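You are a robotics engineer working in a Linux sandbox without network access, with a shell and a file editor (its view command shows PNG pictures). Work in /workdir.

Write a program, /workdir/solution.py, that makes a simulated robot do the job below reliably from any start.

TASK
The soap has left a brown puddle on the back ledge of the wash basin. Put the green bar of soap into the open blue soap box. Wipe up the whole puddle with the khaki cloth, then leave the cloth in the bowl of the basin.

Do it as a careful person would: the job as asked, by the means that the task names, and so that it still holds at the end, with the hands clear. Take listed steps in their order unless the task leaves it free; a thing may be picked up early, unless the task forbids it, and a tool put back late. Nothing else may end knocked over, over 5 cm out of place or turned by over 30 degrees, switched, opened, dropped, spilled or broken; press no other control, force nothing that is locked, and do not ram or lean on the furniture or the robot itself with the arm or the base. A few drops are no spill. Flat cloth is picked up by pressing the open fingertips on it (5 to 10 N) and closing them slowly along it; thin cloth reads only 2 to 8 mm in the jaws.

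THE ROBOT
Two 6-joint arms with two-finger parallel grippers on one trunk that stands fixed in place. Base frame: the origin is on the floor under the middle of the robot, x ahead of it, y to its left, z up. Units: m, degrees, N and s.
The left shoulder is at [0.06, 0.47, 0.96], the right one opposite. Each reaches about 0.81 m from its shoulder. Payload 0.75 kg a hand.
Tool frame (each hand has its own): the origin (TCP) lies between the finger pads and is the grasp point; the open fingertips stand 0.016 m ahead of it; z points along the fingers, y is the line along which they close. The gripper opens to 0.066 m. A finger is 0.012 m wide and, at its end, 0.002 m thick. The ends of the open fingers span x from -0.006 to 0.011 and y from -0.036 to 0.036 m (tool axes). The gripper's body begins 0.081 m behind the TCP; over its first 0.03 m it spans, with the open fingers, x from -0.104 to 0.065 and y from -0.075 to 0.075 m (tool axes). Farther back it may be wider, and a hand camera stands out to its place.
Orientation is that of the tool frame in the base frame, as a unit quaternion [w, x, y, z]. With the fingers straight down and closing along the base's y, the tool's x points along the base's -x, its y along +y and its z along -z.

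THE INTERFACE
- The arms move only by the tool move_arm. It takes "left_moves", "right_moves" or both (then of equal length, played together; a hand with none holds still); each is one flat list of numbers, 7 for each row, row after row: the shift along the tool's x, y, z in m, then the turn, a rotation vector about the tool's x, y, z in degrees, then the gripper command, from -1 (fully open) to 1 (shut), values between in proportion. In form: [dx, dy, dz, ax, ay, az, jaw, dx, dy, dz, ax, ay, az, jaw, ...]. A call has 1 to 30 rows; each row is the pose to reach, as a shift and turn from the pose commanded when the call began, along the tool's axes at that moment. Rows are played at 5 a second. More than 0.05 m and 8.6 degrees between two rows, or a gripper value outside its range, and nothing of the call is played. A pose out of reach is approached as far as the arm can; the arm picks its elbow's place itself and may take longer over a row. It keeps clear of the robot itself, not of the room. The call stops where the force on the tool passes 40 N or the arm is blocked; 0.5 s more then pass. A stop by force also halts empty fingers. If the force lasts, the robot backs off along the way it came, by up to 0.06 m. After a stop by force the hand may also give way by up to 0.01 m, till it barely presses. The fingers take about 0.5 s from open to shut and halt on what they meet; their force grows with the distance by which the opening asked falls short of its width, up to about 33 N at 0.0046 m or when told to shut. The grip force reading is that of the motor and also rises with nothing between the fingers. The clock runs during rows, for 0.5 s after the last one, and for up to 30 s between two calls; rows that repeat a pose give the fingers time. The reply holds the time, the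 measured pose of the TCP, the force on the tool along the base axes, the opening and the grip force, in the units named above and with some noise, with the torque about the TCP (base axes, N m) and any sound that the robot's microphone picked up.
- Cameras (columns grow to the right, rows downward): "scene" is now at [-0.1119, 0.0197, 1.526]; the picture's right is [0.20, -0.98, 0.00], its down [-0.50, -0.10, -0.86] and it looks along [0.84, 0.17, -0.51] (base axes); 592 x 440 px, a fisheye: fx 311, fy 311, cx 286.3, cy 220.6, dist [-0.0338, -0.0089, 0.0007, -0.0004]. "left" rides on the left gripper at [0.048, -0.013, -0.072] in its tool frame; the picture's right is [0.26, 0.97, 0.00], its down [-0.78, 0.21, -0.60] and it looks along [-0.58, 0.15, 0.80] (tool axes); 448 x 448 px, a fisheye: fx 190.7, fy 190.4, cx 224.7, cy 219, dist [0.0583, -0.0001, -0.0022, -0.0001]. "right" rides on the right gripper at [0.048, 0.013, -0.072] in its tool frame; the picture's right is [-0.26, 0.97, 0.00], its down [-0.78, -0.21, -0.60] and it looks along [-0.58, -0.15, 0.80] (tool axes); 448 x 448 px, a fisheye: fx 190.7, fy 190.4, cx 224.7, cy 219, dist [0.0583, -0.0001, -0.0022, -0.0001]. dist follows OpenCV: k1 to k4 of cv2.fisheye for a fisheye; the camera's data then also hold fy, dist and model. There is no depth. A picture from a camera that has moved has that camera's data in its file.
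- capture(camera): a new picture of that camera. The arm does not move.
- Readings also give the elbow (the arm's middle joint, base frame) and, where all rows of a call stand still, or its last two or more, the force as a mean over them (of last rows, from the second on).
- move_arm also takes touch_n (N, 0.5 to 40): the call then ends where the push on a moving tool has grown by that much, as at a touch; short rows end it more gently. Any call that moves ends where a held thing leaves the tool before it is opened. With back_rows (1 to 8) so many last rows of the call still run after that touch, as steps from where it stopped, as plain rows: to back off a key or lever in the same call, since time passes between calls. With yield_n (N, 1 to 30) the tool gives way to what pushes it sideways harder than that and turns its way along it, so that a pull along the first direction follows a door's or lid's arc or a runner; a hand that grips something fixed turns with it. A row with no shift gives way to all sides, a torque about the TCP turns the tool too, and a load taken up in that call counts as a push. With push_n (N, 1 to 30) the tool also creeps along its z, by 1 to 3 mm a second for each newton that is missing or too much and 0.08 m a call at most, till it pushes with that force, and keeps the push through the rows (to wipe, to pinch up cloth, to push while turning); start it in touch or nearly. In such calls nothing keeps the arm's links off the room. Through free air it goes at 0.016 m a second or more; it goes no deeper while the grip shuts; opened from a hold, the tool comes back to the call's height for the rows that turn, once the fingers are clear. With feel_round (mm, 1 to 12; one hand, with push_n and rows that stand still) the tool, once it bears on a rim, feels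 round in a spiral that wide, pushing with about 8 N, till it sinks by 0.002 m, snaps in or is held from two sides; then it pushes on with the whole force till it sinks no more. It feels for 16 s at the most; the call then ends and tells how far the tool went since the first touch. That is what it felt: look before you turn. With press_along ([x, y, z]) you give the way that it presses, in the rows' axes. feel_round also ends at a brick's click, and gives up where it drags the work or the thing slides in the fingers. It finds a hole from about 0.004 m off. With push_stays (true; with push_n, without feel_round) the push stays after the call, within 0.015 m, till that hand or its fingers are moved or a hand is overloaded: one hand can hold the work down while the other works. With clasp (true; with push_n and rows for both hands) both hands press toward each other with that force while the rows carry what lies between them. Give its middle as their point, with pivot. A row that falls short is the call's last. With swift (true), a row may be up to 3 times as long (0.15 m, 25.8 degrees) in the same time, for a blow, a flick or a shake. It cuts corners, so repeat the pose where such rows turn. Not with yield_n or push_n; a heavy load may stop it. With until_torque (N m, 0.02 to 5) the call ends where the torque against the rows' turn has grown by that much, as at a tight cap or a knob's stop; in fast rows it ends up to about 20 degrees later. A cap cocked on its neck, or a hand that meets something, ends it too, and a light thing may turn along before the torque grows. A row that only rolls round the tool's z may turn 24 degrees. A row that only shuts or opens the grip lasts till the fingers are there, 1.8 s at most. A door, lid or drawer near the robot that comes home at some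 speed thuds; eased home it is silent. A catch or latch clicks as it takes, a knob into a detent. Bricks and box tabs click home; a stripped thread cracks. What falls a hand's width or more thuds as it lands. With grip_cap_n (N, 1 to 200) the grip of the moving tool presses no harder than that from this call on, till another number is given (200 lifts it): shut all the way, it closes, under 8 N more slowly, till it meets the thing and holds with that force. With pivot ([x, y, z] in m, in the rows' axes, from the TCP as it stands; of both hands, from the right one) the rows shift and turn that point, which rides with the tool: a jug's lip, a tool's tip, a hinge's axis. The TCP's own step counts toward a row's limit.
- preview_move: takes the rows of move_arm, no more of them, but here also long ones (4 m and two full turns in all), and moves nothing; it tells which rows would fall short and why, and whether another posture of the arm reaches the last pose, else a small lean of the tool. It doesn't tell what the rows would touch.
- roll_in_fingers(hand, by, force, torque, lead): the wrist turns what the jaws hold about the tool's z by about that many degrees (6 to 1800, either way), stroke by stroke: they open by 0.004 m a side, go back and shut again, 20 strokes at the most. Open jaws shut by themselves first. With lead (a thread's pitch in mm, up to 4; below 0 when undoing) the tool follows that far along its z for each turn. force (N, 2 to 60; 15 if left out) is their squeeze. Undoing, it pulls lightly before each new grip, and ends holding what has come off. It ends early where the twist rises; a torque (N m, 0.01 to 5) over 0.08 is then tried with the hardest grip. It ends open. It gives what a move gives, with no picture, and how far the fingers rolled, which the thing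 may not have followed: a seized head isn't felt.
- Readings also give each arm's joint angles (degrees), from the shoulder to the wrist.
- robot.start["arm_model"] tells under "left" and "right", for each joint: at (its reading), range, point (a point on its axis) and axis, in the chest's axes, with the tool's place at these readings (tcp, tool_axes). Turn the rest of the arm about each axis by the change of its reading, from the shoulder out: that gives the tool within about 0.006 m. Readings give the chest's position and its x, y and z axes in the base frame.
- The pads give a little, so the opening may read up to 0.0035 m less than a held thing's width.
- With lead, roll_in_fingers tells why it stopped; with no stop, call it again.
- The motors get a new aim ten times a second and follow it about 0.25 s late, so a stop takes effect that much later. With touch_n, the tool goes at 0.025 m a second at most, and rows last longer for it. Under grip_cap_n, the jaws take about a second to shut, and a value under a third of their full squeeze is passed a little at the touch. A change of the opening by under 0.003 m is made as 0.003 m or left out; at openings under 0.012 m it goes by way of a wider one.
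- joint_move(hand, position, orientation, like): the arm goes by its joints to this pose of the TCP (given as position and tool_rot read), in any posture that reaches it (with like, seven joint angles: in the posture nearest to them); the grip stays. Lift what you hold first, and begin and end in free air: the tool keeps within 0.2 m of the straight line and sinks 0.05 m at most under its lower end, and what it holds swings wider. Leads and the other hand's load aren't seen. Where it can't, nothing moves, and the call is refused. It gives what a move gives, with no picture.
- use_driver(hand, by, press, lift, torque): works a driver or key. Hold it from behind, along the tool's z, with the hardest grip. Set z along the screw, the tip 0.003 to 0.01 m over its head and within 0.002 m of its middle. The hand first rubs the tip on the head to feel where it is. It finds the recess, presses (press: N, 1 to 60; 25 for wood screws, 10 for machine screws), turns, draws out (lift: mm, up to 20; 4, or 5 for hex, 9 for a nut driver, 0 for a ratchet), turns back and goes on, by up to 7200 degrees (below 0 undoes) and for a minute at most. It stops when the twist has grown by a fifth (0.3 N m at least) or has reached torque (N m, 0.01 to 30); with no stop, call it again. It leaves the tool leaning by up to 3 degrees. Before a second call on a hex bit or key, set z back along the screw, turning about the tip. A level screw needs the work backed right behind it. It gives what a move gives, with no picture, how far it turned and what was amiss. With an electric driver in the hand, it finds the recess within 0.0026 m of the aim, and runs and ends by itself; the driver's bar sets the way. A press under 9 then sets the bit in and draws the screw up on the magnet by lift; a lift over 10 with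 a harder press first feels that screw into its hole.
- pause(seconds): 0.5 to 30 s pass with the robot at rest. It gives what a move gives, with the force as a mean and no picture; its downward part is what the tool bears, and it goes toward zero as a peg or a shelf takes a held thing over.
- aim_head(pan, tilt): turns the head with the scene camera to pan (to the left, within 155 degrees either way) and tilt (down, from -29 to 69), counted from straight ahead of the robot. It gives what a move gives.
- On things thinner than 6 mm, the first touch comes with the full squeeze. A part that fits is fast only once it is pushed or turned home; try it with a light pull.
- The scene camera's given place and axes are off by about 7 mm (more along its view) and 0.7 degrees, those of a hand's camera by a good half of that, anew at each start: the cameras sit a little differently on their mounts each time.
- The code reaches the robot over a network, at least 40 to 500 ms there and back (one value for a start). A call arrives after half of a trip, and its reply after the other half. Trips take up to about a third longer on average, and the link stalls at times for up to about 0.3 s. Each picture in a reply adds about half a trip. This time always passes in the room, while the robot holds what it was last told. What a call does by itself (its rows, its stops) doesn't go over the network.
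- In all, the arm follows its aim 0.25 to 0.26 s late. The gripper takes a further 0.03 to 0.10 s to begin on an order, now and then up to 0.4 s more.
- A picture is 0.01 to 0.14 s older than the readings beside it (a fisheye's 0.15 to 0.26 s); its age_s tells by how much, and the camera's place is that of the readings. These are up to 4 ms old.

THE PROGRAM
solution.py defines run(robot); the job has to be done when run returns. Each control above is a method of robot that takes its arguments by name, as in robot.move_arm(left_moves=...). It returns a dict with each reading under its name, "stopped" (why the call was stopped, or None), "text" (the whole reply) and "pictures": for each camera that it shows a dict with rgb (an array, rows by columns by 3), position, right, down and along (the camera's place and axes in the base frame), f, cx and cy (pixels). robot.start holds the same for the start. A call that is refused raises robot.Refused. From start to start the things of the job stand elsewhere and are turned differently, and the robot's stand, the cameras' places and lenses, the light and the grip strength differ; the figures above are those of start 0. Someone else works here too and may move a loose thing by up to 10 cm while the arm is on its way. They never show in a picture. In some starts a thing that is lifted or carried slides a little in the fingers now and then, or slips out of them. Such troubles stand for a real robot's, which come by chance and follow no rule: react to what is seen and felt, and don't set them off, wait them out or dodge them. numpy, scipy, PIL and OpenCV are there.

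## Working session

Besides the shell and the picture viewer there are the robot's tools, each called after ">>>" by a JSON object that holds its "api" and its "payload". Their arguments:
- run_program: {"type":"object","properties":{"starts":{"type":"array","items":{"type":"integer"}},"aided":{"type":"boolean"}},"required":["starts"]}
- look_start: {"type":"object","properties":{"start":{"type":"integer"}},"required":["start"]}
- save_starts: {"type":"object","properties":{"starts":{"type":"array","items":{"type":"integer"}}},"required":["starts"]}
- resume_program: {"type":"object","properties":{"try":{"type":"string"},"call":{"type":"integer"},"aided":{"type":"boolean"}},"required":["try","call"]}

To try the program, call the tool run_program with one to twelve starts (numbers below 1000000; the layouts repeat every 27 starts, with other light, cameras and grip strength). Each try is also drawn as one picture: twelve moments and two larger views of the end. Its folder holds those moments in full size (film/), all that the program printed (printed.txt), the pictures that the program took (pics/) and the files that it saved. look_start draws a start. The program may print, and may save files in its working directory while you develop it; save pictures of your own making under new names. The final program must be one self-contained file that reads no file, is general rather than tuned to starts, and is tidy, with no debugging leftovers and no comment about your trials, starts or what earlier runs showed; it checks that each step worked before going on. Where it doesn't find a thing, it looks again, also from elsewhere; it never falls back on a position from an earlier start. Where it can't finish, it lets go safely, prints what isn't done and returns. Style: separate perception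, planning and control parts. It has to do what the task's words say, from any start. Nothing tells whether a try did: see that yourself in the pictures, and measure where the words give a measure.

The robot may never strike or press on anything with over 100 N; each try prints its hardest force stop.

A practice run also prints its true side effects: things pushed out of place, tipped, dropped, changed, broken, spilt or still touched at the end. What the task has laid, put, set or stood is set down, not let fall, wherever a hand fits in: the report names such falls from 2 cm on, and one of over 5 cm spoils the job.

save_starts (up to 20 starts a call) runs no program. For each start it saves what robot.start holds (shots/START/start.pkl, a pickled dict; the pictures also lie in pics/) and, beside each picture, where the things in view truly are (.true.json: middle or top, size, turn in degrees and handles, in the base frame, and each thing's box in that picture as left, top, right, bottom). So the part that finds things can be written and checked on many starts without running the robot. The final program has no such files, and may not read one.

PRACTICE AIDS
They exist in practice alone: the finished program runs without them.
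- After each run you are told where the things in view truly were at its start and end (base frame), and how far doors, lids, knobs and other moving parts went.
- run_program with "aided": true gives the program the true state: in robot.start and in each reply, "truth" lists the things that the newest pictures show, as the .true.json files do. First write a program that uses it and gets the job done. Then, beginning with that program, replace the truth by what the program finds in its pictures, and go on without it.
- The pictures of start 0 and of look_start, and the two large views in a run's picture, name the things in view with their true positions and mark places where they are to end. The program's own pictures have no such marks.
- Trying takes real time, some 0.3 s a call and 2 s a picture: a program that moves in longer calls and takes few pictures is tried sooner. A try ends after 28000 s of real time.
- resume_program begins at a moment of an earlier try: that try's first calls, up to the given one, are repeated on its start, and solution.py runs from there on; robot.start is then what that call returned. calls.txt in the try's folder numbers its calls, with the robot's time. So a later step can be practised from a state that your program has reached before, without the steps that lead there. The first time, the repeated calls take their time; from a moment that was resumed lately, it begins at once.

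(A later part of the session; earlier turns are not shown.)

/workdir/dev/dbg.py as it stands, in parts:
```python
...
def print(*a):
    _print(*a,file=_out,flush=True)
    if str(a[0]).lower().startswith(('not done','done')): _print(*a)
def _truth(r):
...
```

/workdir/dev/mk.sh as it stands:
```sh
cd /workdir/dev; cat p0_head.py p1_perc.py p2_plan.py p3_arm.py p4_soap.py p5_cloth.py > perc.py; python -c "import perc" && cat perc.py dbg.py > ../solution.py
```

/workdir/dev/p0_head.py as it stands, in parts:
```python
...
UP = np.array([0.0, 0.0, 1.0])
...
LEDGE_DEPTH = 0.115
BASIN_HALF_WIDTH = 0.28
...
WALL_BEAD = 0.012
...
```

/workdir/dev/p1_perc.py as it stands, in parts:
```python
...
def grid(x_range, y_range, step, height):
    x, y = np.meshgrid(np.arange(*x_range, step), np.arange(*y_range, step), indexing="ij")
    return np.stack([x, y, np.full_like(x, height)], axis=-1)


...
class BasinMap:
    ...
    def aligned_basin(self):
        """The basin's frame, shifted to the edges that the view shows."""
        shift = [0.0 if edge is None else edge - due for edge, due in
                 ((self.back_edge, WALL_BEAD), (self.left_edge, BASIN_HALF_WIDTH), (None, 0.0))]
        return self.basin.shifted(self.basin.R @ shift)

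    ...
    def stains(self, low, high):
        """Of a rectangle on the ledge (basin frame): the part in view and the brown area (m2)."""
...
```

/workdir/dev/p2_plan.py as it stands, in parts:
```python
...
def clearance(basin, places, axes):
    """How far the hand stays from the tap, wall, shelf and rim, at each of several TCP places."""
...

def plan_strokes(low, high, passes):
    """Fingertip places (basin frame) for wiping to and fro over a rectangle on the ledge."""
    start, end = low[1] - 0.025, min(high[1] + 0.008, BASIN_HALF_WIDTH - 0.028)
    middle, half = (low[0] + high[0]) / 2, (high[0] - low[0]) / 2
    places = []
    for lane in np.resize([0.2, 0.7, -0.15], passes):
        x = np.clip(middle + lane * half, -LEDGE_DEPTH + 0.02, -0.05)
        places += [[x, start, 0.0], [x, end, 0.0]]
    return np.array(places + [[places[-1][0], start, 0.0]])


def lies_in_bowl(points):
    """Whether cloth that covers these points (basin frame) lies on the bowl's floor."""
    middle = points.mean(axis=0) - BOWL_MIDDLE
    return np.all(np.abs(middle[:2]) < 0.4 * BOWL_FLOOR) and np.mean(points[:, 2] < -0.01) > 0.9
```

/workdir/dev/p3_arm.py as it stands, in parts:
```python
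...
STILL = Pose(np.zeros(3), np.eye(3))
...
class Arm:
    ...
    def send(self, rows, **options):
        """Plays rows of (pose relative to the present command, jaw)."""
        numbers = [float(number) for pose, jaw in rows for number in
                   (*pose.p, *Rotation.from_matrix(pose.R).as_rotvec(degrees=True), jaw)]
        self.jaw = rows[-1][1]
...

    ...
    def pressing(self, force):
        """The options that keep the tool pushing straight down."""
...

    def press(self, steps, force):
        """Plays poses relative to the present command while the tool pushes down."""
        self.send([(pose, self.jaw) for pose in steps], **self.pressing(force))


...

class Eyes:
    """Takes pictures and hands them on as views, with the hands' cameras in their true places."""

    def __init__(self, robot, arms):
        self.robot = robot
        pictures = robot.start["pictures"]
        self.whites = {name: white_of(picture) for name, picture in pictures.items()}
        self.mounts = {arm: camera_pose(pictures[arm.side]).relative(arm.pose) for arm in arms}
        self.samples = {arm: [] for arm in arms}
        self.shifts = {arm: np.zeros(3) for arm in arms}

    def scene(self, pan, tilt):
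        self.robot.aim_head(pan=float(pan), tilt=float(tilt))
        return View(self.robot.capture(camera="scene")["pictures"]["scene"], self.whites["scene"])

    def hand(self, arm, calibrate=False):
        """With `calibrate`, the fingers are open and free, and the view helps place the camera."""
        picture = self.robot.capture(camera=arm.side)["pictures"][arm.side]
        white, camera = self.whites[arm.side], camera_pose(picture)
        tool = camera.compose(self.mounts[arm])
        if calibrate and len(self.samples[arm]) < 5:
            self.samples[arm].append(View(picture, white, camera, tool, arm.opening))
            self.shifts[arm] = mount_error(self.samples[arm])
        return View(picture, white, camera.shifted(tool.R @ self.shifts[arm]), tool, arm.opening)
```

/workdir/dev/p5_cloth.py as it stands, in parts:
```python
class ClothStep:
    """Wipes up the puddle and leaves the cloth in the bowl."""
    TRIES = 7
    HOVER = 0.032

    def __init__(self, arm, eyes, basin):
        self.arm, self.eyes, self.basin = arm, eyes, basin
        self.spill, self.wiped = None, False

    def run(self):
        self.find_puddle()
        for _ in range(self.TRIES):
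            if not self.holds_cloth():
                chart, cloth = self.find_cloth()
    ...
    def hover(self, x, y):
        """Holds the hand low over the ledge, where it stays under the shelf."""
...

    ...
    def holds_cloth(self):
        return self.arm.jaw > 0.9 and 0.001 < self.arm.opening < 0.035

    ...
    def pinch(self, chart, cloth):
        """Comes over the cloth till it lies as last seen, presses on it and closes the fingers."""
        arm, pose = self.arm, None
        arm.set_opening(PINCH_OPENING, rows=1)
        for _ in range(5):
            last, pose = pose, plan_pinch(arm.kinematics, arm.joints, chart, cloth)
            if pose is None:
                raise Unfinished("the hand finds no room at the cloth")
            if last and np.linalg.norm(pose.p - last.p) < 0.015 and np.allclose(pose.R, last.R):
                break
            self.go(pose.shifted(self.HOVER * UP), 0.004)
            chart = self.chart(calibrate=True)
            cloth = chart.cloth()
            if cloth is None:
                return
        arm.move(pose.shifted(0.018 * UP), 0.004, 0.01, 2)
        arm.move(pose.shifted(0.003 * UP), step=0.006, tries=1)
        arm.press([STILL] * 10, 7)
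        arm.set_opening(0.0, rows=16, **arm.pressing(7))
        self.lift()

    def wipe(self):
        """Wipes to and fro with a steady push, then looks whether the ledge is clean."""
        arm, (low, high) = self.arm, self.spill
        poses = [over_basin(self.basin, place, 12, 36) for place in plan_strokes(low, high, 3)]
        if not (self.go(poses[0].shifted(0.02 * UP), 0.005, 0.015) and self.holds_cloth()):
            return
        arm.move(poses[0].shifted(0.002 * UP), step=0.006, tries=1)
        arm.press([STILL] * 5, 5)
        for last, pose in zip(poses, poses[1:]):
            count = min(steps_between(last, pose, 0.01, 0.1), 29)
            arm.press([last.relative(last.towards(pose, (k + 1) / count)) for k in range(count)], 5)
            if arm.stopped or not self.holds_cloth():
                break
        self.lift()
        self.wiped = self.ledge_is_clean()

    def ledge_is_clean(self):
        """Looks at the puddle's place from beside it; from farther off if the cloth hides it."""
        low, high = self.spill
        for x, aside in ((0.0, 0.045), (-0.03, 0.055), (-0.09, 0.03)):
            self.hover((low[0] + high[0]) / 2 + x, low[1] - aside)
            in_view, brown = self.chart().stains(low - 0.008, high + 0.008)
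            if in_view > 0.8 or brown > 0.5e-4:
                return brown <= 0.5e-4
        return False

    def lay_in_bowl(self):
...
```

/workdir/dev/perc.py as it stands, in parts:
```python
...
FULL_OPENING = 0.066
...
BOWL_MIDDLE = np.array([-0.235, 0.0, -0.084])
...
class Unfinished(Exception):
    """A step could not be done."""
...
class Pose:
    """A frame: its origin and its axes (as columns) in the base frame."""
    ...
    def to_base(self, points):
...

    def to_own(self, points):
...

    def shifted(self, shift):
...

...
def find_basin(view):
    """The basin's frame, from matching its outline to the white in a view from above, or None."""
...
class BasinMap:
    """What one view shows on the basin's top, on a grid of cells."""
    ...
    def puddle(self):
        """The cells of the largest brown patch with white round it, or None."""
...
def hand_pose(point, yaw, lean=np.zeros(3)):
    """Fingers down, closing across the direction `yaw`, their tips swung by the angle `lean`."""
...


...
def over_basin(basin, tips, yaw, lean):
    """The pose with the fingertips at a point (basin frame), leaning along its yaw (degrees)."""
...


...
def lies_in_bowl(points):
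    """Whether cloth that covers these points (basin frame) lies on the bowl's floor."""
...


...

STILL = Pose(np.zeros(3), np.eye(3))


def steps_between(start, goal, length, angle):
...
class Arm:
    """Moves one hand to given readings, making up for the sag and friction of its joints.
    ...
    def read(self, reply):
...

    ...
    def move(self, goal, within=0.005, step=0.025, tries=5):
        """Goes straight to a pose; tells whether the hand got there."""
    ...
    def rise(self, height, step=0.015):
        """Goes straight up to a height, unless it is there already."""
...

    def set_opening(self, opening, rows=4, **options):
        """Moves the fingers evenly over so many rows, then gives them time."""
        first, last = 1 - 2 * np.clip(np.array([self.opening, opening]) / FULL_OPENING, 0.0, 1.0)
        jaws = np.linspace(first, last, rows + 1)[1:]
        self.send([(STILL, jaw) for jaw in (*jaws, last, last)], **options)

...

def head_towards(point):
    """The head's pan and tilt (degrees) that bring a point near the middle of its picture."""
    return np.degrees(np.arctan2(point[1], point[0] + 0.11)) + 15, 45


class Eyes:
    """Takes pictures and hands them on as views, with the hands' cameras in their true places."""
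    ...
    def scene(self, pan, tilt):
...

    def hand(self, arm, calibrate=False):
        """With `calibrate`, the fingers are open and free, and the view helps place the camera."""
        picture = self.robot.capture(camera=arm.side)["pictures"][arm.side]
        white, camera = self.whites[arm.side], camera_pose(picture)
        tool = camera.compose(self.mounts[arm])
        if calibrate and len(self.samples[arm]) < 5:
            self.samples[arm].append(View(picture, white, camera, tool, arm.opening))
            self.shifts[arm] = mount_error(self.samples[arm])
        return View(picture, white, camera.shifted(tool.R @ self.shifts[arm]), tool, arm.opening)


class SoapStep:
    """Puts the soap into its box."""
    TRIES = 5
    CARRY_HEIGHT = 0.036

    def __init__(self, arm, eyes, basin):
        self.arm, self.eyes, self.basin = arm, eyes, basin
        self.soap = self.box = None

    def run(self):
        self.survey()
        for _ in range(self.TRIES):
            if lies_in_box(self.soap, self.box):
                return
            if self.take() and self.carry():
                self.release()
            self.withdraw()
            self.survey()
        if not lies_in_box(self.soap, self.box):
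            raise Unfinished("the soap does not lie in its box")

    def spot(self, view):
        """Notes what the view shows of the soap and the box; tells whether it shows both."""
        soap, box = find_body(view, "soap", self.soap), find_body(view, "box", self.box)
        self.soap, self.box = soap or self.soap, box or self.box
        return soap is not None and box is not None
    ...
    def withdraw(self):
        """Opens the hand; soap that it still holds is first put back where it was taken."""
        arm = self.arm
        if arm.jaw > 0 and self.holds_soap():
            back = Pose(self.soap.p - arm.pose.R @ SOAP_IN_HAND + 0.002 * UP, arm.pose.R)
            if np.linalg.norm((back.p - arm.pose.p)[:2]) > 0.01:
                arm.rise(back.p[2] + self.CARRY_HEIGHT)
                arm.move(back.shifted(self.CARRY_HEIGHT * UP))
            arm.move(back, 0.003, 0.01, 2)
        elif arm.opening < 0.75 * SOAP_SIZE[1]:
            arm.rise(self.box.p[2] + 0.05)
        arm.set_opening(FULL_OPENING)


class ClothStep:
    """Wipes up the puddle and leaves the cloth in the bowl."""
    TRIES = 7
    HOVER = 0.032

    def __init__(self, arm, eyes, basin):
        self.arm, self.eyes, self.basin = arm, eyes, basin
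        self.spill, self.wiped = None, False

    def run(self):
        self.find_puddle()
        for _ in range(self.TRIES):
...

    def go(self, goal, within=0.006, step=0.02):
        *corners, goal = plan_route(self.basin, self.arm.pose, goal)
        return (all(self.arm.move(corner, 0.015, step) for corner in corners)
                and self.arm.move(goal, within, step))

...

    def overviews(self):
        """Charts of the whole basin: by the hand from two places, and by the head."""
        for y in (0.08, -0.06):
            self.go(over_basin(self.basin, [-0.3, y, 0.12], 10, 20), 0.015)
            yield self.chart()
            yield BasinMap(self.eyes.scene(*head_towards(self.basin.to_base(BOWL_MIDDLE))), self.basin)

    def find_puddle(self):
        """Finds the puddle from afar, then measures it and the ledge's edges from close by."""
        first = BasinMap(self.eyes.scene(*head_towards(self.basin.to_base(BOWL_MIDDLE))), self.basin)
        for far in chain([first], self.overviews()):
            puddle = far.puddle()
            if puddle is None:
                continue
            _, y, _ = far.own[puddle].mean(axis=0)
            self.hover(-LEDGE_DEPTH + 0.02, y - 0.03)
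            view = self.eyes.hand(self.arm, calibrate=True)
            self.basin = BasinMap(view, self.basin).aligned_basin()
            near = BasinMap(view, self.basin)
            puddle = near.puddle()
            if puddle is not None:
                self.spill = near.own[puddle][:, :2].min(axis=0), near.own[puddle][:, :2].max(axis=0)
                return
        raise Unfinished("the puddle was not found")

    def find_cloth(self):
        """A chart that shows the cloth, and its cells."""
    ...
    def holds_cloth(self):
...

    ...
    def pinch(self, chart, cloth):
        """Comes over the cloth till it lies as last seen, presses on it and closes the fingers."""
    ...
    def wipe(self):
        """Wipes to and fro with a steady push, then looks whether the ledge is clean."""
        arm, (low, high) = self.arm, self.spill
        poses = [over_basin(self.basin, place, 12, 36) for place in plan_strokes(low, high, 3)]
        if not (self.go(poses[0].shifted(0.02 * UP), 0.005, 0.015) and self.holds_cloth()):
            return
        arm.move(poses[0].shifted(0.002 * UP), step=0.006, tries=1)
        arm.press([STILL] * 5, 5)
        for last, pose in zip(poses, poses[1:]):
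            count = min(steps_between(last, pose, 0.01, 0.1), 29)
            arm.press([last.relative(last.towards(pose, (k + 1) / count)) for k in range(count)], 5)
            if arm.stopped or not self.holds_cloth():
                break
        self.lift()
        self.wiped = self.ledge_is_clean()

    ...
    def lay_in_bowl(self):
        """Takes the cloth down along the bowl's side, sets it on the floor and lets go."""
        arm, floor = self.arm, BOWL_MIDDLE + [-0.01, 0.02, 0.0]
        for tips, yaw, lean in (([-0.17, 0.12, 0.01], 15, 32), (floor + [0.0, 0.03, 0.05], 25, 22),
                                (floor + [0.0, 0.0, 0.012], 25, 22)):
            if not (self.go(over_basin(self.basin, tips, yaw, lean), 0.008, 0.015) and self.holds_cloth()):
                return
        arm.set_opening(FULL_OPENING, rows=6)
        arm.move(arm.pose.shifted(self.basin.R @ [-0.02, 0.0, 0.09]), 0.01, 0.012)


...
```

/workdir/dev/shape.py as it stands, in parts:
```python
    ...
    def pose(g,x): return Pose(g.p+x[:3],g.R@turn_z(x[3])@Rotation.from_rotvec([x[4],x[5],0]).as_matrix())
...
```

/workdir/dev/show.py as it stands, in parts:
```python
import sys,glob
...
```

```bash
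cd /workdir/dev; python - <<'E'
import re
p=open('p3_arm.py').read()
p=p.replace('''    def set_opening(self, opening''','''    def park(self):
        """Draws the hand back to its place in front of the body, fingers down."""
        place = PARKING[self.side]
        self.rise(place[2] - 0.1, step=0.025)
        self.move(hand_pose(place, self.pose.yaw + np.pi), 0.02, tries=3)

    def set_opening(self, opening''')
p=p.replace('''def head_towards(point):
    """The head's pan and tilt (degrees) that bring a point near the middle of its picture."""
    return np.degrees(np.arctan2(point[1], point[0] + 0.11)) + 15, 45


''','')
p=p.replace('''    def hand(self, arm, calibrate''','''    def scene_of(self, point):
        """A view with the head turned to a point."""
        x, y, z = point - self.robot.start["pictures"]["scene"]["position"]
        return self.scene(np.degrees(np.arctan2(y, x)), np.degrees(np.arctan2(-z, np.hypot(x, y))))

    def hand(self, arm, calibrate''')
p=p.replace('''STILL = Pose(np.zeros(3), np.eye(3))
''','''STILL = Pose(np.zeros(3), np.eye(3))
PARKING = {"left": np.array([0.32, 0.27, 1.04]), "right": np.array([0.31, -0.44, 1.08])}
''')
open('p3_arm.py','w').write(p)

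p=open('p4_soap.py').read()
p+='''
    def leave(self):
        """Lets go of what the hand may hold and draws it back."""
        if self.arm.jaw > -1:
            self.withdraw()
        self.arm.park()
'''
p=p.replace('''    TRIES = 5
''','''    GOAL = "put the soap into its box"
    TRIES = 5
''')
open('p4_soap.py','w').write(p)

p=open('p5_cloth.py').read()
a=p.index('    def run(self):'); b=p.index('    def go(self')
p=p[:a]+'''    def run(self):
        self.find_puddle()
        for _ in range(self.TRIES):
            if not self.holds_cloth():
                self.pinch(*self.find_cloth())
            if self.holds_cloth() and not self.wiped:
                self.wipe()
            if self.holds_cloth() and self.wiped:
                self.lay_in_bowl()
            if self.wiped and not self.holds_cloth():
                chart, cloth = self.find_cloth()
                if lies_in_bowl(chart.own[cloth]):
                    return
        raise Unfinished("the cloth is not in the bowl" if self.wiped else "the ledge is not clean")

'''+p[b:]
a=p.index('    def overviews(self):'); b=p.index('            puddle = far.puddle()')
p=p[:a]+'''    def head_chart(self):
        self.draw_back()
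        return BasinMap(self.eyes.scene_of(self.basin.to_base(BOWL_MIDDLE)), self.basin)

    def overviews(self):
        """Charts of the whole basin: by the hand from two places, then by the head."""
        for y in (0.08, -0.06):
            self.go(over_basin(self.basin, [-0.3, y, 0.12], 10, 20), 0.015)
            yield self.chart()
        yield self.head_chart()

    def find_puddle(self):
        """Finds the puddle from afar, then measures it and the ledge's edges from close by."""
        for far in chain([self.head_chart()], self.overviews()):
'''+p[b:]
p=p.replace('over_basin(self.basin, place, 12, 36)','over_basin(self.basin, place, 20, 41)')
a=p.index('        arm, floor = self.arm, BOWL_MIDDLE')
p=p[:a]+'''        arm, floor = self.arm, BOWL_MIDDLE + [-0.025, 0.02, 0.0]
        for tips, yaw, lean in (([-0.17, 0.12, 0.01], 10, 32), (floor + [0.0, 0.03, 0.05], 0, 23),
                                (floor + [0.0, 0.0, 0.018], 0, 23)):
            if not (self.go(over_basin(self.basin, tips, yaw, lean), 0.008, 0.015) and self.holds_cloth()):
                return
        arm.set_opening(FULL_OPENING, rows=6)
        arm.move(arm.pose.shifted(self.basin.R @ [-0.02, 0.0, 0.09]), 0.01, 0.012)

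    def draw_back(self):
        """Parks the hand, which first comes out from under the shelf."""
        x, y, z = self.basin.to_own(self.arm.pose.p)
        if x > -0.25:
            self.go(Pose(self.basin.to_base([-0.28, y, max(z, 0.07)]), self.arm.pose.R), 0.015)
        if np.linalg.norm(self.arm.pose.p - PARKING[self.arm.side]) > 0.04:
            self.arm.park()

    def leave(self):
        """Lets go of what the hand may hold and draws it back."""
        if self.holds_cloth():
            self.lay_in_bowl()
        if self.arm.jaw > -1:
            self.arm.set_opening(FULL_OPENING)
        self.draw_back()


def locate_basin(eyes):
    for pan in (-20, 5, -45, 30):
        basin = find_basin(eyes.scene(pan, 45))
        if basin is not None:
            return basin
    raise Unfinished("the basin was not found")


def run(robot):
    left, right = Arm(robot, "left"), Arm(robot, "right")
    eyes = Eyes(robot, (left, right))
    to_do = [(SoapStep, left), (ClothStep, right)]
    try:
        right.park()
        basin = locate_basin(eyes)
        while to_do:
            kind, arm = to_do[0]
            step = kind(arm, eyes, basin)
            try:
                step.run()
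                to_do.pop(0)
            finally:
                step.leave()
    except (Unfinished, robot.Refused) as trouble:
        print(f"Stopped: {trouble}.")
    print("Not done: " + "; ".join(kind.GOAL for kind, _ in to_do) + "." if to_do else "Done.")
'''
p=p.replace('''    TRIES = 7
''','''    GOAL = "wipe up the puddle and leave the cloth in the bowl"
    TRIES = 7
''')
open('p5_cloth.py','w').write(p)
p=open('dbg.py').read()
p=p.replace("('not done','done')","('not done','done','stopped')")
open('dbg.py','w').write(p)
E
sh mk.sh; python -m pyflakes perc.py
```

```text
python3.13: No module named pyflakes
```

>>> {"api": "run_program", "payload": {"starts": [19], "aided": true}}

```text
start 19: the program ran to its end; ended at 112 s after 68 calls; force stops 0; side effects: none; picture: runs/011_start19/film.png
truly, at the start (base frame, m): bar of soap middle [0.418, 0.057, 0.701], turned 73.0 degrees; blue soap box top [0.526, 0.123, 0.693], turned 93.0 degrees; khaki wiping cloth middle [0.671, -0.247, 0.854], its own corners [[0.607, -0.287, 0.854], [0.619, -0.31, 0.852], [0.625, -0.304, 0.858], [0.613, -0.285, 0.853]], 28% lying open; wash basin top [0.505, -0.347, 0.766], turned -90.0 degrees; storage box lid middle [0.459, 0.096, 0.685], turned -79.0 degrees; basin tap lever middle [0.686, -0.347, 0.978], turned to 0.0 degrees (shut 0.0, open 90.0); soap box middle [0.526, 0.123, 0.701], turned 93.0 degrees
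truly, at the end (base frame, m): bar of soap middle [0.523, 0.121, 0.706], turned 94.0 degrees; blue soap box top [0.526, 0.123, 0.693], turned 93.0 degrees; khaki wiping cloth middle [0.536, -0.281, 0.777], its own corners [[0.439, -0.378, 0.782], [0.607, -0.314, 0.774], [0.599, -0.305, 0.773], [0.579, -0.333, 0.76]], 33% lying open; wash basin top [0.505, -0.347, 0.766], turned -90.0 degrees; soap box lid middle [0.68, -0.45, 1.122], turned -90.0 degrees; basin tap lever middle [0.686, -0.347, 0.978], turned to 0.0 degrees (shut 0.0, open 90.0); storage box lid middle [0.459, 0.096, 0.685], turned -79.0 degrees; soap box middle [0.526, 0.123, 0.701], turned 93.0 degrees
truly, parts that move: basin tap lever turns from 0 (shut) to 90 (open) degrees: 0 at the start, 0 to 0 on the way, 0 at the end; peg jaw turns from 0 (shut) to 14 (open) degrees: -0 at the start, -0 to -0 on the way, -0 at the end; peg jaw turns from 0 (shut) to 14 (open) degrees: -0 at the start, -0 to -0 on the way, -0 at the end; peg jaw turns from 0 (shut) to 14 (open) degrees: -0 at the start, -0 to -0 on the way, -0 at the end; peg jaw turns from 0 (shut) to 14 (open) degrees: -0 at the start, -0 to -0 on the way, -0 at the end; peg jaw turns from 0 (shut) to 14 (open) degrees: -0 at the start, -0 to -0 on the way, -0 at the end; peg jaw turns from 0 (shut) to 14 (open) degrees: -0 at the start, -0 to -0 on the way, -0 at the end; peg jaw turns from 0 (shut) to 14 (open) degrees: -0 at the start, -0 to -0 on the way, -0 at the end
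Done.
```

```bash
cd /workdir; cut -c1-210 runs/011_start19/dbg.txt | sed -n '45,200p'; cd dev; python show.py 011 4 0.9 -8:
```

```text
            find_body -> soap [0.5235 0.1171 0.7029] yaw 98 tool [ 34.    2.7 151.1]
            find_body -> box [0.5261 0.1171 0.7027] yaw 95 tool [ 34.3   0.1 151.3]
 29  39.7 move/travel                l n 5 p[0.5229 0.1521 0.9372] o0.0656 F[-16  10  -6]  
 30  42.7 move/travel                l n12 p[0.3185 0.2718 1.0523] o0.0656 F[11 -8  2]  
 32       head_chart/scene_of/scene  cap scene soap[0.523, 0.121, 0.706] 94.0/3 cloth[0.671, -0.247, 0.854] top 0.863  box[0.526, 0.123, 0.701] 93.0/3
            puddle -> [ 0.601 -0.163] [ 0.655 -0.099]
            plan_route -> 3 to [ 0.6078 -0.1625  0.9014] clear 0.037
 33  45.2 move/travel                r n 2 p[ 0.3114 -0.4415  1.0831] o0.0659 F[13  2  7]  
 34  49.6 move/travel                r n19 p[ 0.4337 -0.1615  0.8899] o0.0659 F[-10 -11   2]  
 35  52.2 move/travel                r n10 p[ 0.6079 -0.1636  0.9016] o0.0659 F[-21 -13  -1]  
 36       run/find_puddle/hand       cap right soap[0.523, 0.121, 0.706] 94.0/3 cloth[0.671, -0.247, 0.854] top 0.863  box[0.526, 0.123, 0.701] 93.0/3
            mount_error -> [-2.6 -3.3  2.7]
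            aligned_basin -> [ 0.7217 -0.3544  0.85  ] yaw 0 edges 0.030734521816925688 0.2625957856455241
            puddle -> [ 0.6217 -0.1664] [ 0.6897 -0.1064]
 37       find_cloth/chart/hand      cap right soap[0.523, 0.121, 0.706] 94.0/3 cloth[0.671, -0.247, 0.854] top 0.863  box[0.526, 0.123, 0.701] 93.0/3
 38  54.0 pinch/set_opening          r n 3 p[ 0.6085 -0.1645  0.9021] o0.0579 F[-9 -6  2]  
            plan_pinch -> [ 0.6439 -0.2264  0.8694] yaw 175 z [ 0.56 -0.05 -0.83] clear 0.029 cloth [ 0.6157 -0.3324] [ 0.7197 -0.1864] 103
            plan_route -> 1 to [ 0.6439 -0.2264  0.9014] clear 0.029
 39  55.7 move/travel                r n 5 p[ 0.6444 -0.2266  0.8994] o0.0579 F[-23 -13  -1]  
 40       pinch/chart/hand           cap right soap[0.523, 0.121, 0.706] 94.0/3 cloth[0.671, -0.247, 0.854] top 0.863  box[0.526, 0.123, 0.701] 93.0/3
            mount_error -> [-2.7 -3.3  2.9]
            plan_pinch -> [ 0.6399 -0.2264  0.8694] yaw 175 z [ 0.56 -0.05 -0.83] clear 0.030 cloth [ 0.6097 -0.3184] [ 0.7397 -0.1844] 141
 41  57.4 move/travel                r n 3 p[ 0.6413 -0.225   0.8905] o0.0579 F[6 2 7]  
 42  59.0 move/travel                r n 5 p[ 0.6405 -0.2259  0.8771] o0.0579 F[5 2 9]  
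 43  61.6 pinch/press                r n10 p[ 0.6418 -0.2257  0.8766] o0.0579 F[ 4  2 10] {'push_n': 7} 
 44  66.1 pinch/set_opening          r n18 p[ 0.6428 -0.2273  0.8738] o0.0019 F[-6 -3 11] {'push_n': 7} 
 45  67.9 move/travel                r n 6 p[ 0.6378 -0.2282  0.8782] o0.0019 F[-2 -2 -8]  
 46  69.3 move/travel                r n 4 p[ 0.6444 -0.226   0.9035] o0.0019 F[-4 -2 -9]  
            plan_route -> 1 to [ 0.6605 -0.1922  0.8893] clear 0.010
 47  71.7 move/travel                r n 9 p[ 0.663  -0.193   0.8983] o0.0019 F[-1  0  4]  
 48  72.9 move/travel                r n 2 p[ 0.6579 -0.1924  0.8862] o0.0019 F[-9 -5  3]  
 49  74.3 move/travel                r n 4 p[ 0.6613 -0.1932  0.8721] o0.0019 F[6 4 6]  
 50  75.9 wipe/press                 r n 5 p[ 0.6628 -0.192   0.8689] o0.0019 F[2 0 9] {'push_n': 5} 
 51  78.3 wipe/press                 r n 9 p[ 0.6682 -0.1128  0.8692] o0.0019 F[-21 -18   8] {'push_n': 5} 
 52  80.8 wipe/press                 r n 9 p[ 0.6714 -0.1805  0.868 ] o0.0019 F[18 14 10] {'push_n': 5} 
 53  83.2 wipe/press                 r n 9 p[ 0.6785 -0.1131  0.8691] o0.0019 F[-22 -19   8] {'push_n': 5} 
 54  85.8 wipe/press                 r n10 p[ 0.6516 -0.1813  0.8682] o0.0019 F[18 14 10] {'push_n': 5} 
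 55  88.2 wipe/press                 r n 9 p[ 0.6576 -0.1126  0.8692] o0.0019 F[-19 -18   9] {'push_n': 5} 
 56  90.7 wipe/press                 r n 9 p[ 0.6511 -0.1807  0.868 ] o0.0019 F[18 14 11] {'push_n': 5} 
 57  92.7 move/travel                r n 7 p[ 0.6497 -0.1924  0.883 ] o0.0019 F[-3  0 -9]  
 58  94.1 move/travel                r n 4 p[ 0.6513 -0.1808  0.9011] o0.0019 F[ 6  3 -6]  
            plan_route -> 1 to [ 0.6556 -0.2114  0.9014] clear 0.016
 59  95.5 move/travel                r n 4 p[ 0.6549 -0.2103  0.9065] o0.0019 F[-24 -12  -2]  
 60       ledge_is_clean/chart/hand  cap right soap[0.523, 0.121, 0.706] 94.0/3 cloth[0.667, -0.228, 0.86] top 0.902  box[0.526, 0.123, 0.701] 93.0/3
            stains -> view 0.84 brown 0.00 cm2
            plan_route -> 1 to [ 0.5526 -0.2343  0.8794] clear 0.033
 61  98.2 move/travel                r n 9 p[ 0.5531 -0.2335  0.8807] o0.0019 F[18 10 -4]  
            plan_route -> 1 to [ 0.4656 -0.3044  0.835 ] clear 0.031
 62 100.8 move/travel                r n10 p[ 0.4667 -0.3053  0.8392] o0.0019 F[14  8 -6]  
            plan_route -> 1 to [ 0.4656 -0.3344  0.803 ] clear 0.021
 63 102.6 move/travel                r n 6 p[ 0.4655 -0.3333  0.8044] o0.0019 F[4 3 6]  
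 64 105.1 lay_in_bowl/set_opening    r n 8 p[ 0.4655 -0.3337  0.8037] o0.0659 F[0 1 2]  
 65 107.7 move/travel                r n10 p[ 0.4449 -0.3327  0.893 ] o0.0659 F[ -1  -1 -10]  
 66       find_cloth/chart/hand      cap right soap[0.523, 0.121, 0.706] 94.0/3 cloth[0.536, -0.281, 0.777] top 0.813  box[0.526, 0.123, 0.701] 93.0/3
            lies_in_bowl -> True [-0.2068  0.0598 -0.0838]
 67 109.5 move/travel                r n 5 p[ 0.4448 -0.3322  0.9798] o0.0659 F[ -1   0 -10]  
 68 112.0 move/travel                r n 9 p[ 0.3104 -0.4416  1.0827] o0.0659 F[  1   1 -10]  
Done.
```

View /workdir/runs/011_start19/film.png

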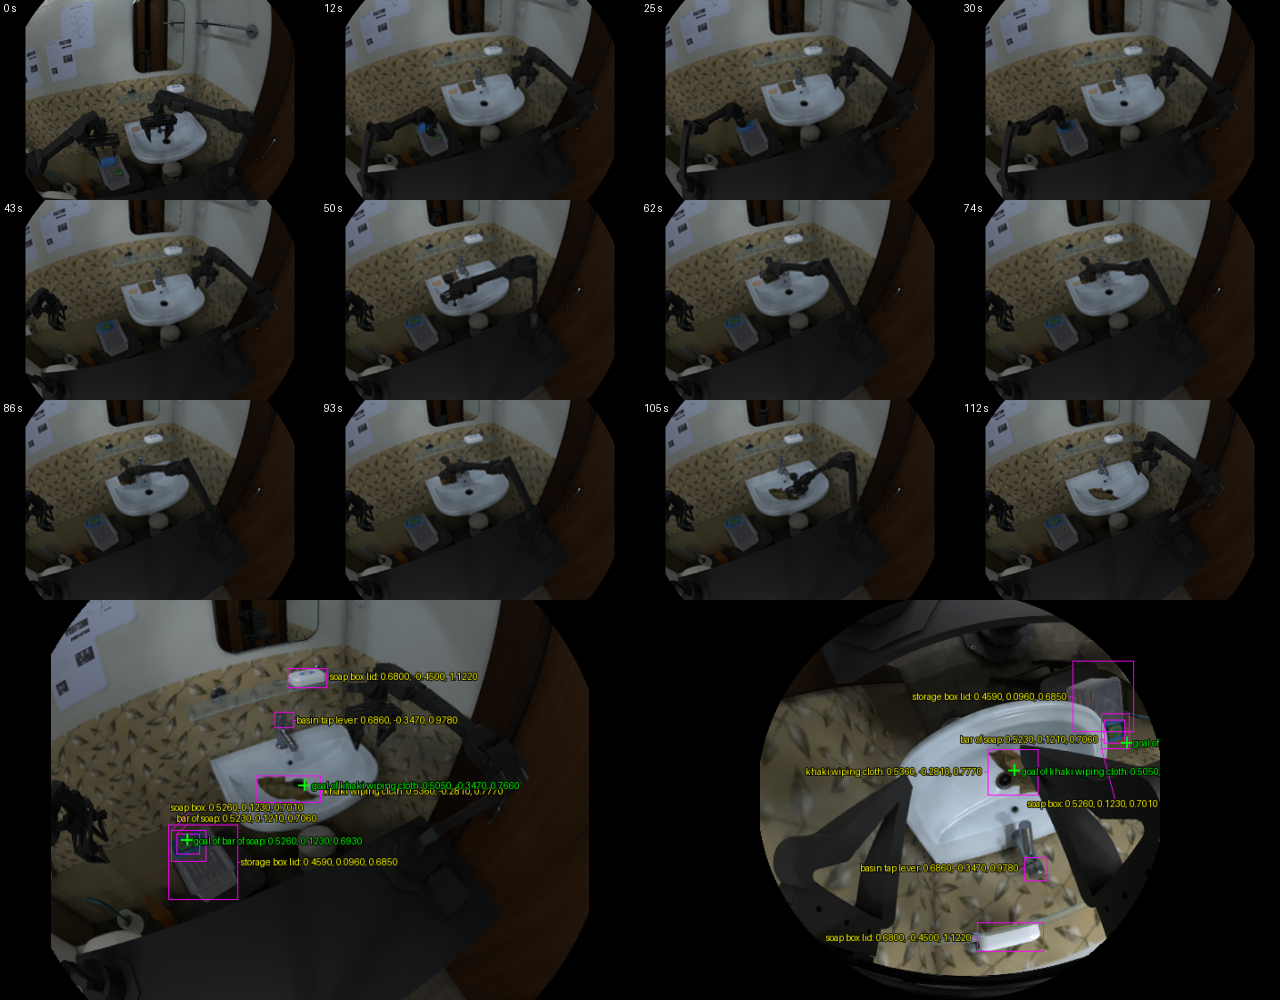

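View /workdir/dev/a.png

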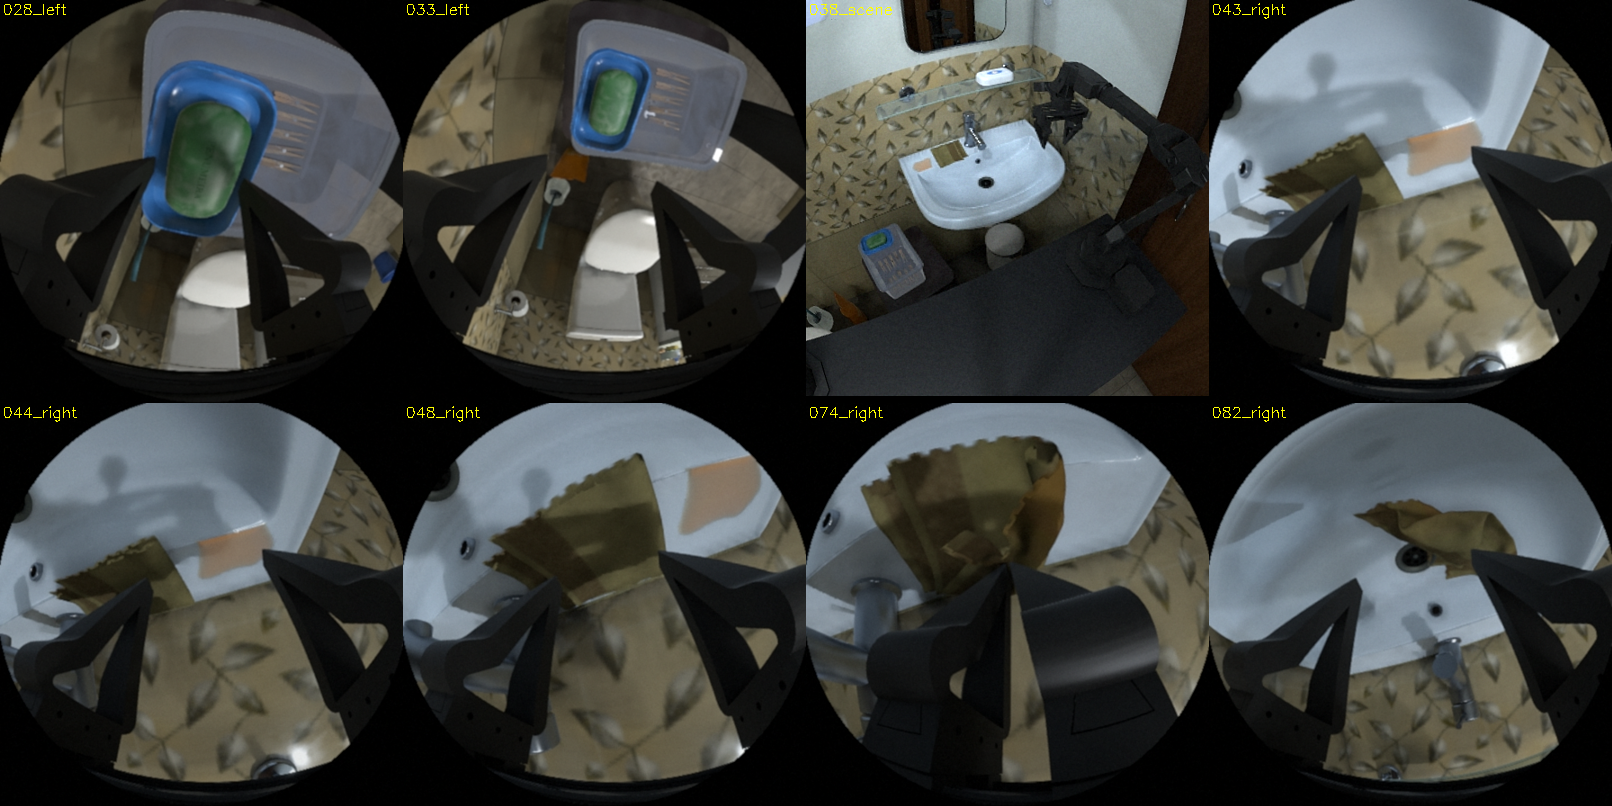

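```bash
cd /workdir; grep -h -o " o \?-\?0\.00[0-9]*" runs/0*/printed.txt runs/0*/dbg.txt | sort | uniq -c; grep -n -i "left the tool" runs/0*/dbg.txt runs/0*/printed.txt | cut -c1-220 | head; grep -n -A6 "left the tool" runs/010_start7/dbg.txt | cut -c1-150; head -c 1500 runs/011_start19/calls.txt
```

```text
      3  o 0.0049
     23  o 0.005
      1  o 0.0065
      1  o0.0000
     19  o0.0019
runs/010_start7/printed.txt:24: 14  17.3 move/travel                l n 6 p[0.4342 0.0837 0.7499] o0.0000 F[ 8 -9 -1]  stopped in row 6 (left hand): the held thing left the tool; the commanded pose is now the measured o
1 3.0 s move_arm
2 4.3 s aim_head
3 4.4 s capture
4 4.8 s capture
5 8.3 s move_arm
6 8.4 s capture
7 11.9 s move_arm
8 12.1 s capture
9 13.5 s move_arm
10 14.6 s move_arm
11 14.7 s capture
12 16.6 s move_arm
13 16.7 s capture
14 19.8 s move_arm
15 21.6 s move_arm
16 23.8 s move_arm
17 24.8 s move_arm
18 25.0 s capture
19 26.4 s move_arm
20 26.5 s capture
21 28.1 s move_arm
22 30.3 s move_arm
23 32.2 s move_arm
24 32.3 s capture
25 34.2 s move_arm
26 36.2 s move_arm
27 37.5 s move_arm
28 37.6 s capture
29 39.7 s move_arm
30 42.7 s move_arm
31 43.9 s aim_head
32 44.0 s capture
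33 45.2 s move_arm
34 49.6 s move_arm
35 52.2 s move_arm
36 52.4 s capture
37 52.7 s capture
38 54.0 s move_arm
39 55.7 s move_arm
40 55.8 s capture
41 57.4 s move_arm
42 59.0 s move_arm
43 61.6 s move_arm
44 66.1 s move_arm
45 67.9 s move_arm
46 69.3 s move_arm
47 71.7 s move_arm
48 72.9 s move_arm
49 74.3 s move_arm
50 75.9 s move_arm
51 78.3 s move_arm
52 80.8 s move_arm
53 83.2 s move_arm
54 85.8 s move_arm
55 88.2 s move_arm
56 90.7 s move_arm
57 92.7 s move_arm
58 94.1 s move_arm
59 95.5 s move_arm
60 95.6 s capture
61 98.2 s move_arm
62 100.8 s move_arm
63 102.6 s move_arm
64 105.1 s move_arm
65 107.7 s move_arm
66 107.8 s capture
67 109.5 s move_arm
68 112.0 s move_armgrep: runs/010_start7/dbg.txt: No such file or directory
```

```bash
cd /workdir/dev; python - <<'E'
p=open('p2_plan.py').read()
a=p.index('def plan_strokes'); b=p.index('def lies_in_bowl')
p=p[:a]+'''def kept_clear(basin, pose, gap):
    """The pose, shifted level by as little as it takes to keep a gap to the tap and the wall."""
    shifts = grid((-0.024, 0.001), (-0.024, 0.025), 0.003, 0.0).reshape(-1, 3) @ basin.R.T
    gaps = np.minimum(clearance(basin, pose.p + shifts, pose.R), gap)
    return pose.shifted(shifts[np.argmax(gaps - 0.1 * np.linalg.norm(shifts, axis=1))])


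def plan_strokes(basin, low, high):
    """The poses for wiping to and fro over a rectangle on the ledge, lane by lane."""
    start, end = low[1] - 0.025, min(high[1] + 0.008, BASIN_HALF_WIDTH - 0.028)
    lanes = np.maximum(np.interp([0.55, 0.8, 0.35], [0, 1], [low[0], high[0]]), 0.02 - LEDGE_DEPTH)
    places = [[x, y, 0.0] for x in lanes for y in (start, end)] + [[lanes[-1], start, 0.0]]
    return [kept_clear(basin, over_basin(basin, place, 18, 42), 0.022) for place in places]


'''+p[b:]
open('p2_plan.py','w').write(p)

p=open('p1_perc.py').read()
p=p.replace('((self.back_edge, WALL_BEAD), (self.left','((self.back_edge, 0.0), (self.left')
open('p1_perc.py','w').write(p)

p=open('p3_arm.py').read()
a=p.index('    def press(self, steps'); b=p.index('class Eyes')
p=p[:a]+'''    def press(self, force, rows):
        self.send([(STILL, self.jaw)] * rows, **self.pressing(force))

    def slide(self, point, force, slack):
        """Slides level to a point while pushing down, asking for `slack` more than the way is long."""
        way = (point - self.pose.p) * [1, 1, 0]
        length = np.linalg.norm(way) + slack
        way = (way * length / (length - slack + 1e-9)) @ self.pose.R
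        parts = np.linspace(0.0, 1.0, min(int(length / 0.01), 28) + 2)[1:]
        self.send([(STILL.shifted(part * way), self.jaw) for part in parts], **self.pressing(force))


'''+p[b:]
open('p3_arm.py','w').write(p)

p=open('p5_cloth.py').read()
p=p.replace('arm.press([STILL] * 10, 7)','arm.press(7, rows=10)')
p=p.replace('0.001 < self.arm.opening','0.0006 < self.arm.opening')
a=p.index('        arm, (low, high) = self.arm, self.spill'); b=p.index('            if arm.stopped or not self.holds_cloth():')
p=p[:a]+'''        arm = self.arm
        first, *poses = plan_strokes(self.basin, *self.spill)
        if not (self.go(first.shifted(0.02 * UP), 0.005, 0.015) and self.holds_cloth()):
            return
        arm.move(first.shifted(0.002 * UP), step=0.006, tries=1)
        arm.press(5, rows=5)
        for k, pose in enumerate(poses):
            arm.slide(pose.p, 5, slack=0.018 if k else 0.008)
'''+p[b:]
p=p.replace('''                if lies_in_bowl(chart.own[cloth]):
                    return
''','''                if lies_in_bowl(chart.own[cloth]) and self.inspect_ledge():
                    return
''')
p=p.replace('''        self.wiped = self.ledge_is_clean()

    def ledge_is_clean(self):
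        """Looks at the puddle's place from beside it; from farther off if the cloth hides it."""
        low, high = self.spill
        for x, aside in ((0.0, 0.045), (-0.03, 0.055), (-0.09, 0.03)):
            self.hover((low[0] + high[0]) / 2 + x, low[1] - aside)
            in_view, brown = self.chart().stains(low - 0.008, high + 0.008)
            if in_view > 0.8 or brown > 0.5e-4:
                return brown <= 0.5e-4
        return False
''','''        self.inspect_ledge()

    def inspect_ledge(self):
        """Looks for what is left of the puddle, from several places if need be; True if nothing is."""
        low, high = self.spill
        x, y = (low[0] + high[0]) / 2, low[1]
        places = [(x, y - 0.045), (x - 0.03, y - 0.055), (x - 0.09, y - 0.03)]
        self.wiped = False
        for place in places if self.holds_cloth() else [(x - 0.06, y + 0.01), *places]:
            self.hover(*place)
            in_view, brown = self.chart().stains(low - 0.008, high + 0.008)
            if in_view > 0.8 or brown > self.TRACE:
                self.wiped = brown <= self.TRACE
                break
        return self.wiped
''')
p=p.replace('''    HOVER = 0.032
''','''    HOVER = 0.032
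    TRACE = 0.3e-4
''')
p=p.replace('BOWL_MIDDLE + [-0.025, 0.02, 0.0]','BOWL_MIDDLE + [-0.025, 0.0, 0.0]').replace('floor + [0.0, 0.03, 0.05]','floor + [0.0, 0.05, 0.05]')
open('p5_cloth.py','w').write(p)
E
sh mk.sh
cat > sm.py <<'E'
"""summary of runs: python sm.py 012 [from-pattern]"""
import sys,glob,re
for d in sorted(glob.glob('/workdir/runs/%s_*'%sys.argv[1]),key=lambda s:int(s.split('start')[-1])):
    L=open(d+'/dbg.txt').read().splitlines(); print('==',d.split('/')[-1])
    pat=sys.argv[2] if len(sys.argv)>2 else 'find_basin|aligned|puddle|stains|lies_in|stopped in|pinch/set_opening +r n18|Stopped|Not done|None'
    for l in L:
        if re.search(pat,l): print(re.sub(r'(\d\.\d{4})\d+',r'\1',re.sub(' +',' ',l))[:170])
E
```

```text
(no output)
```

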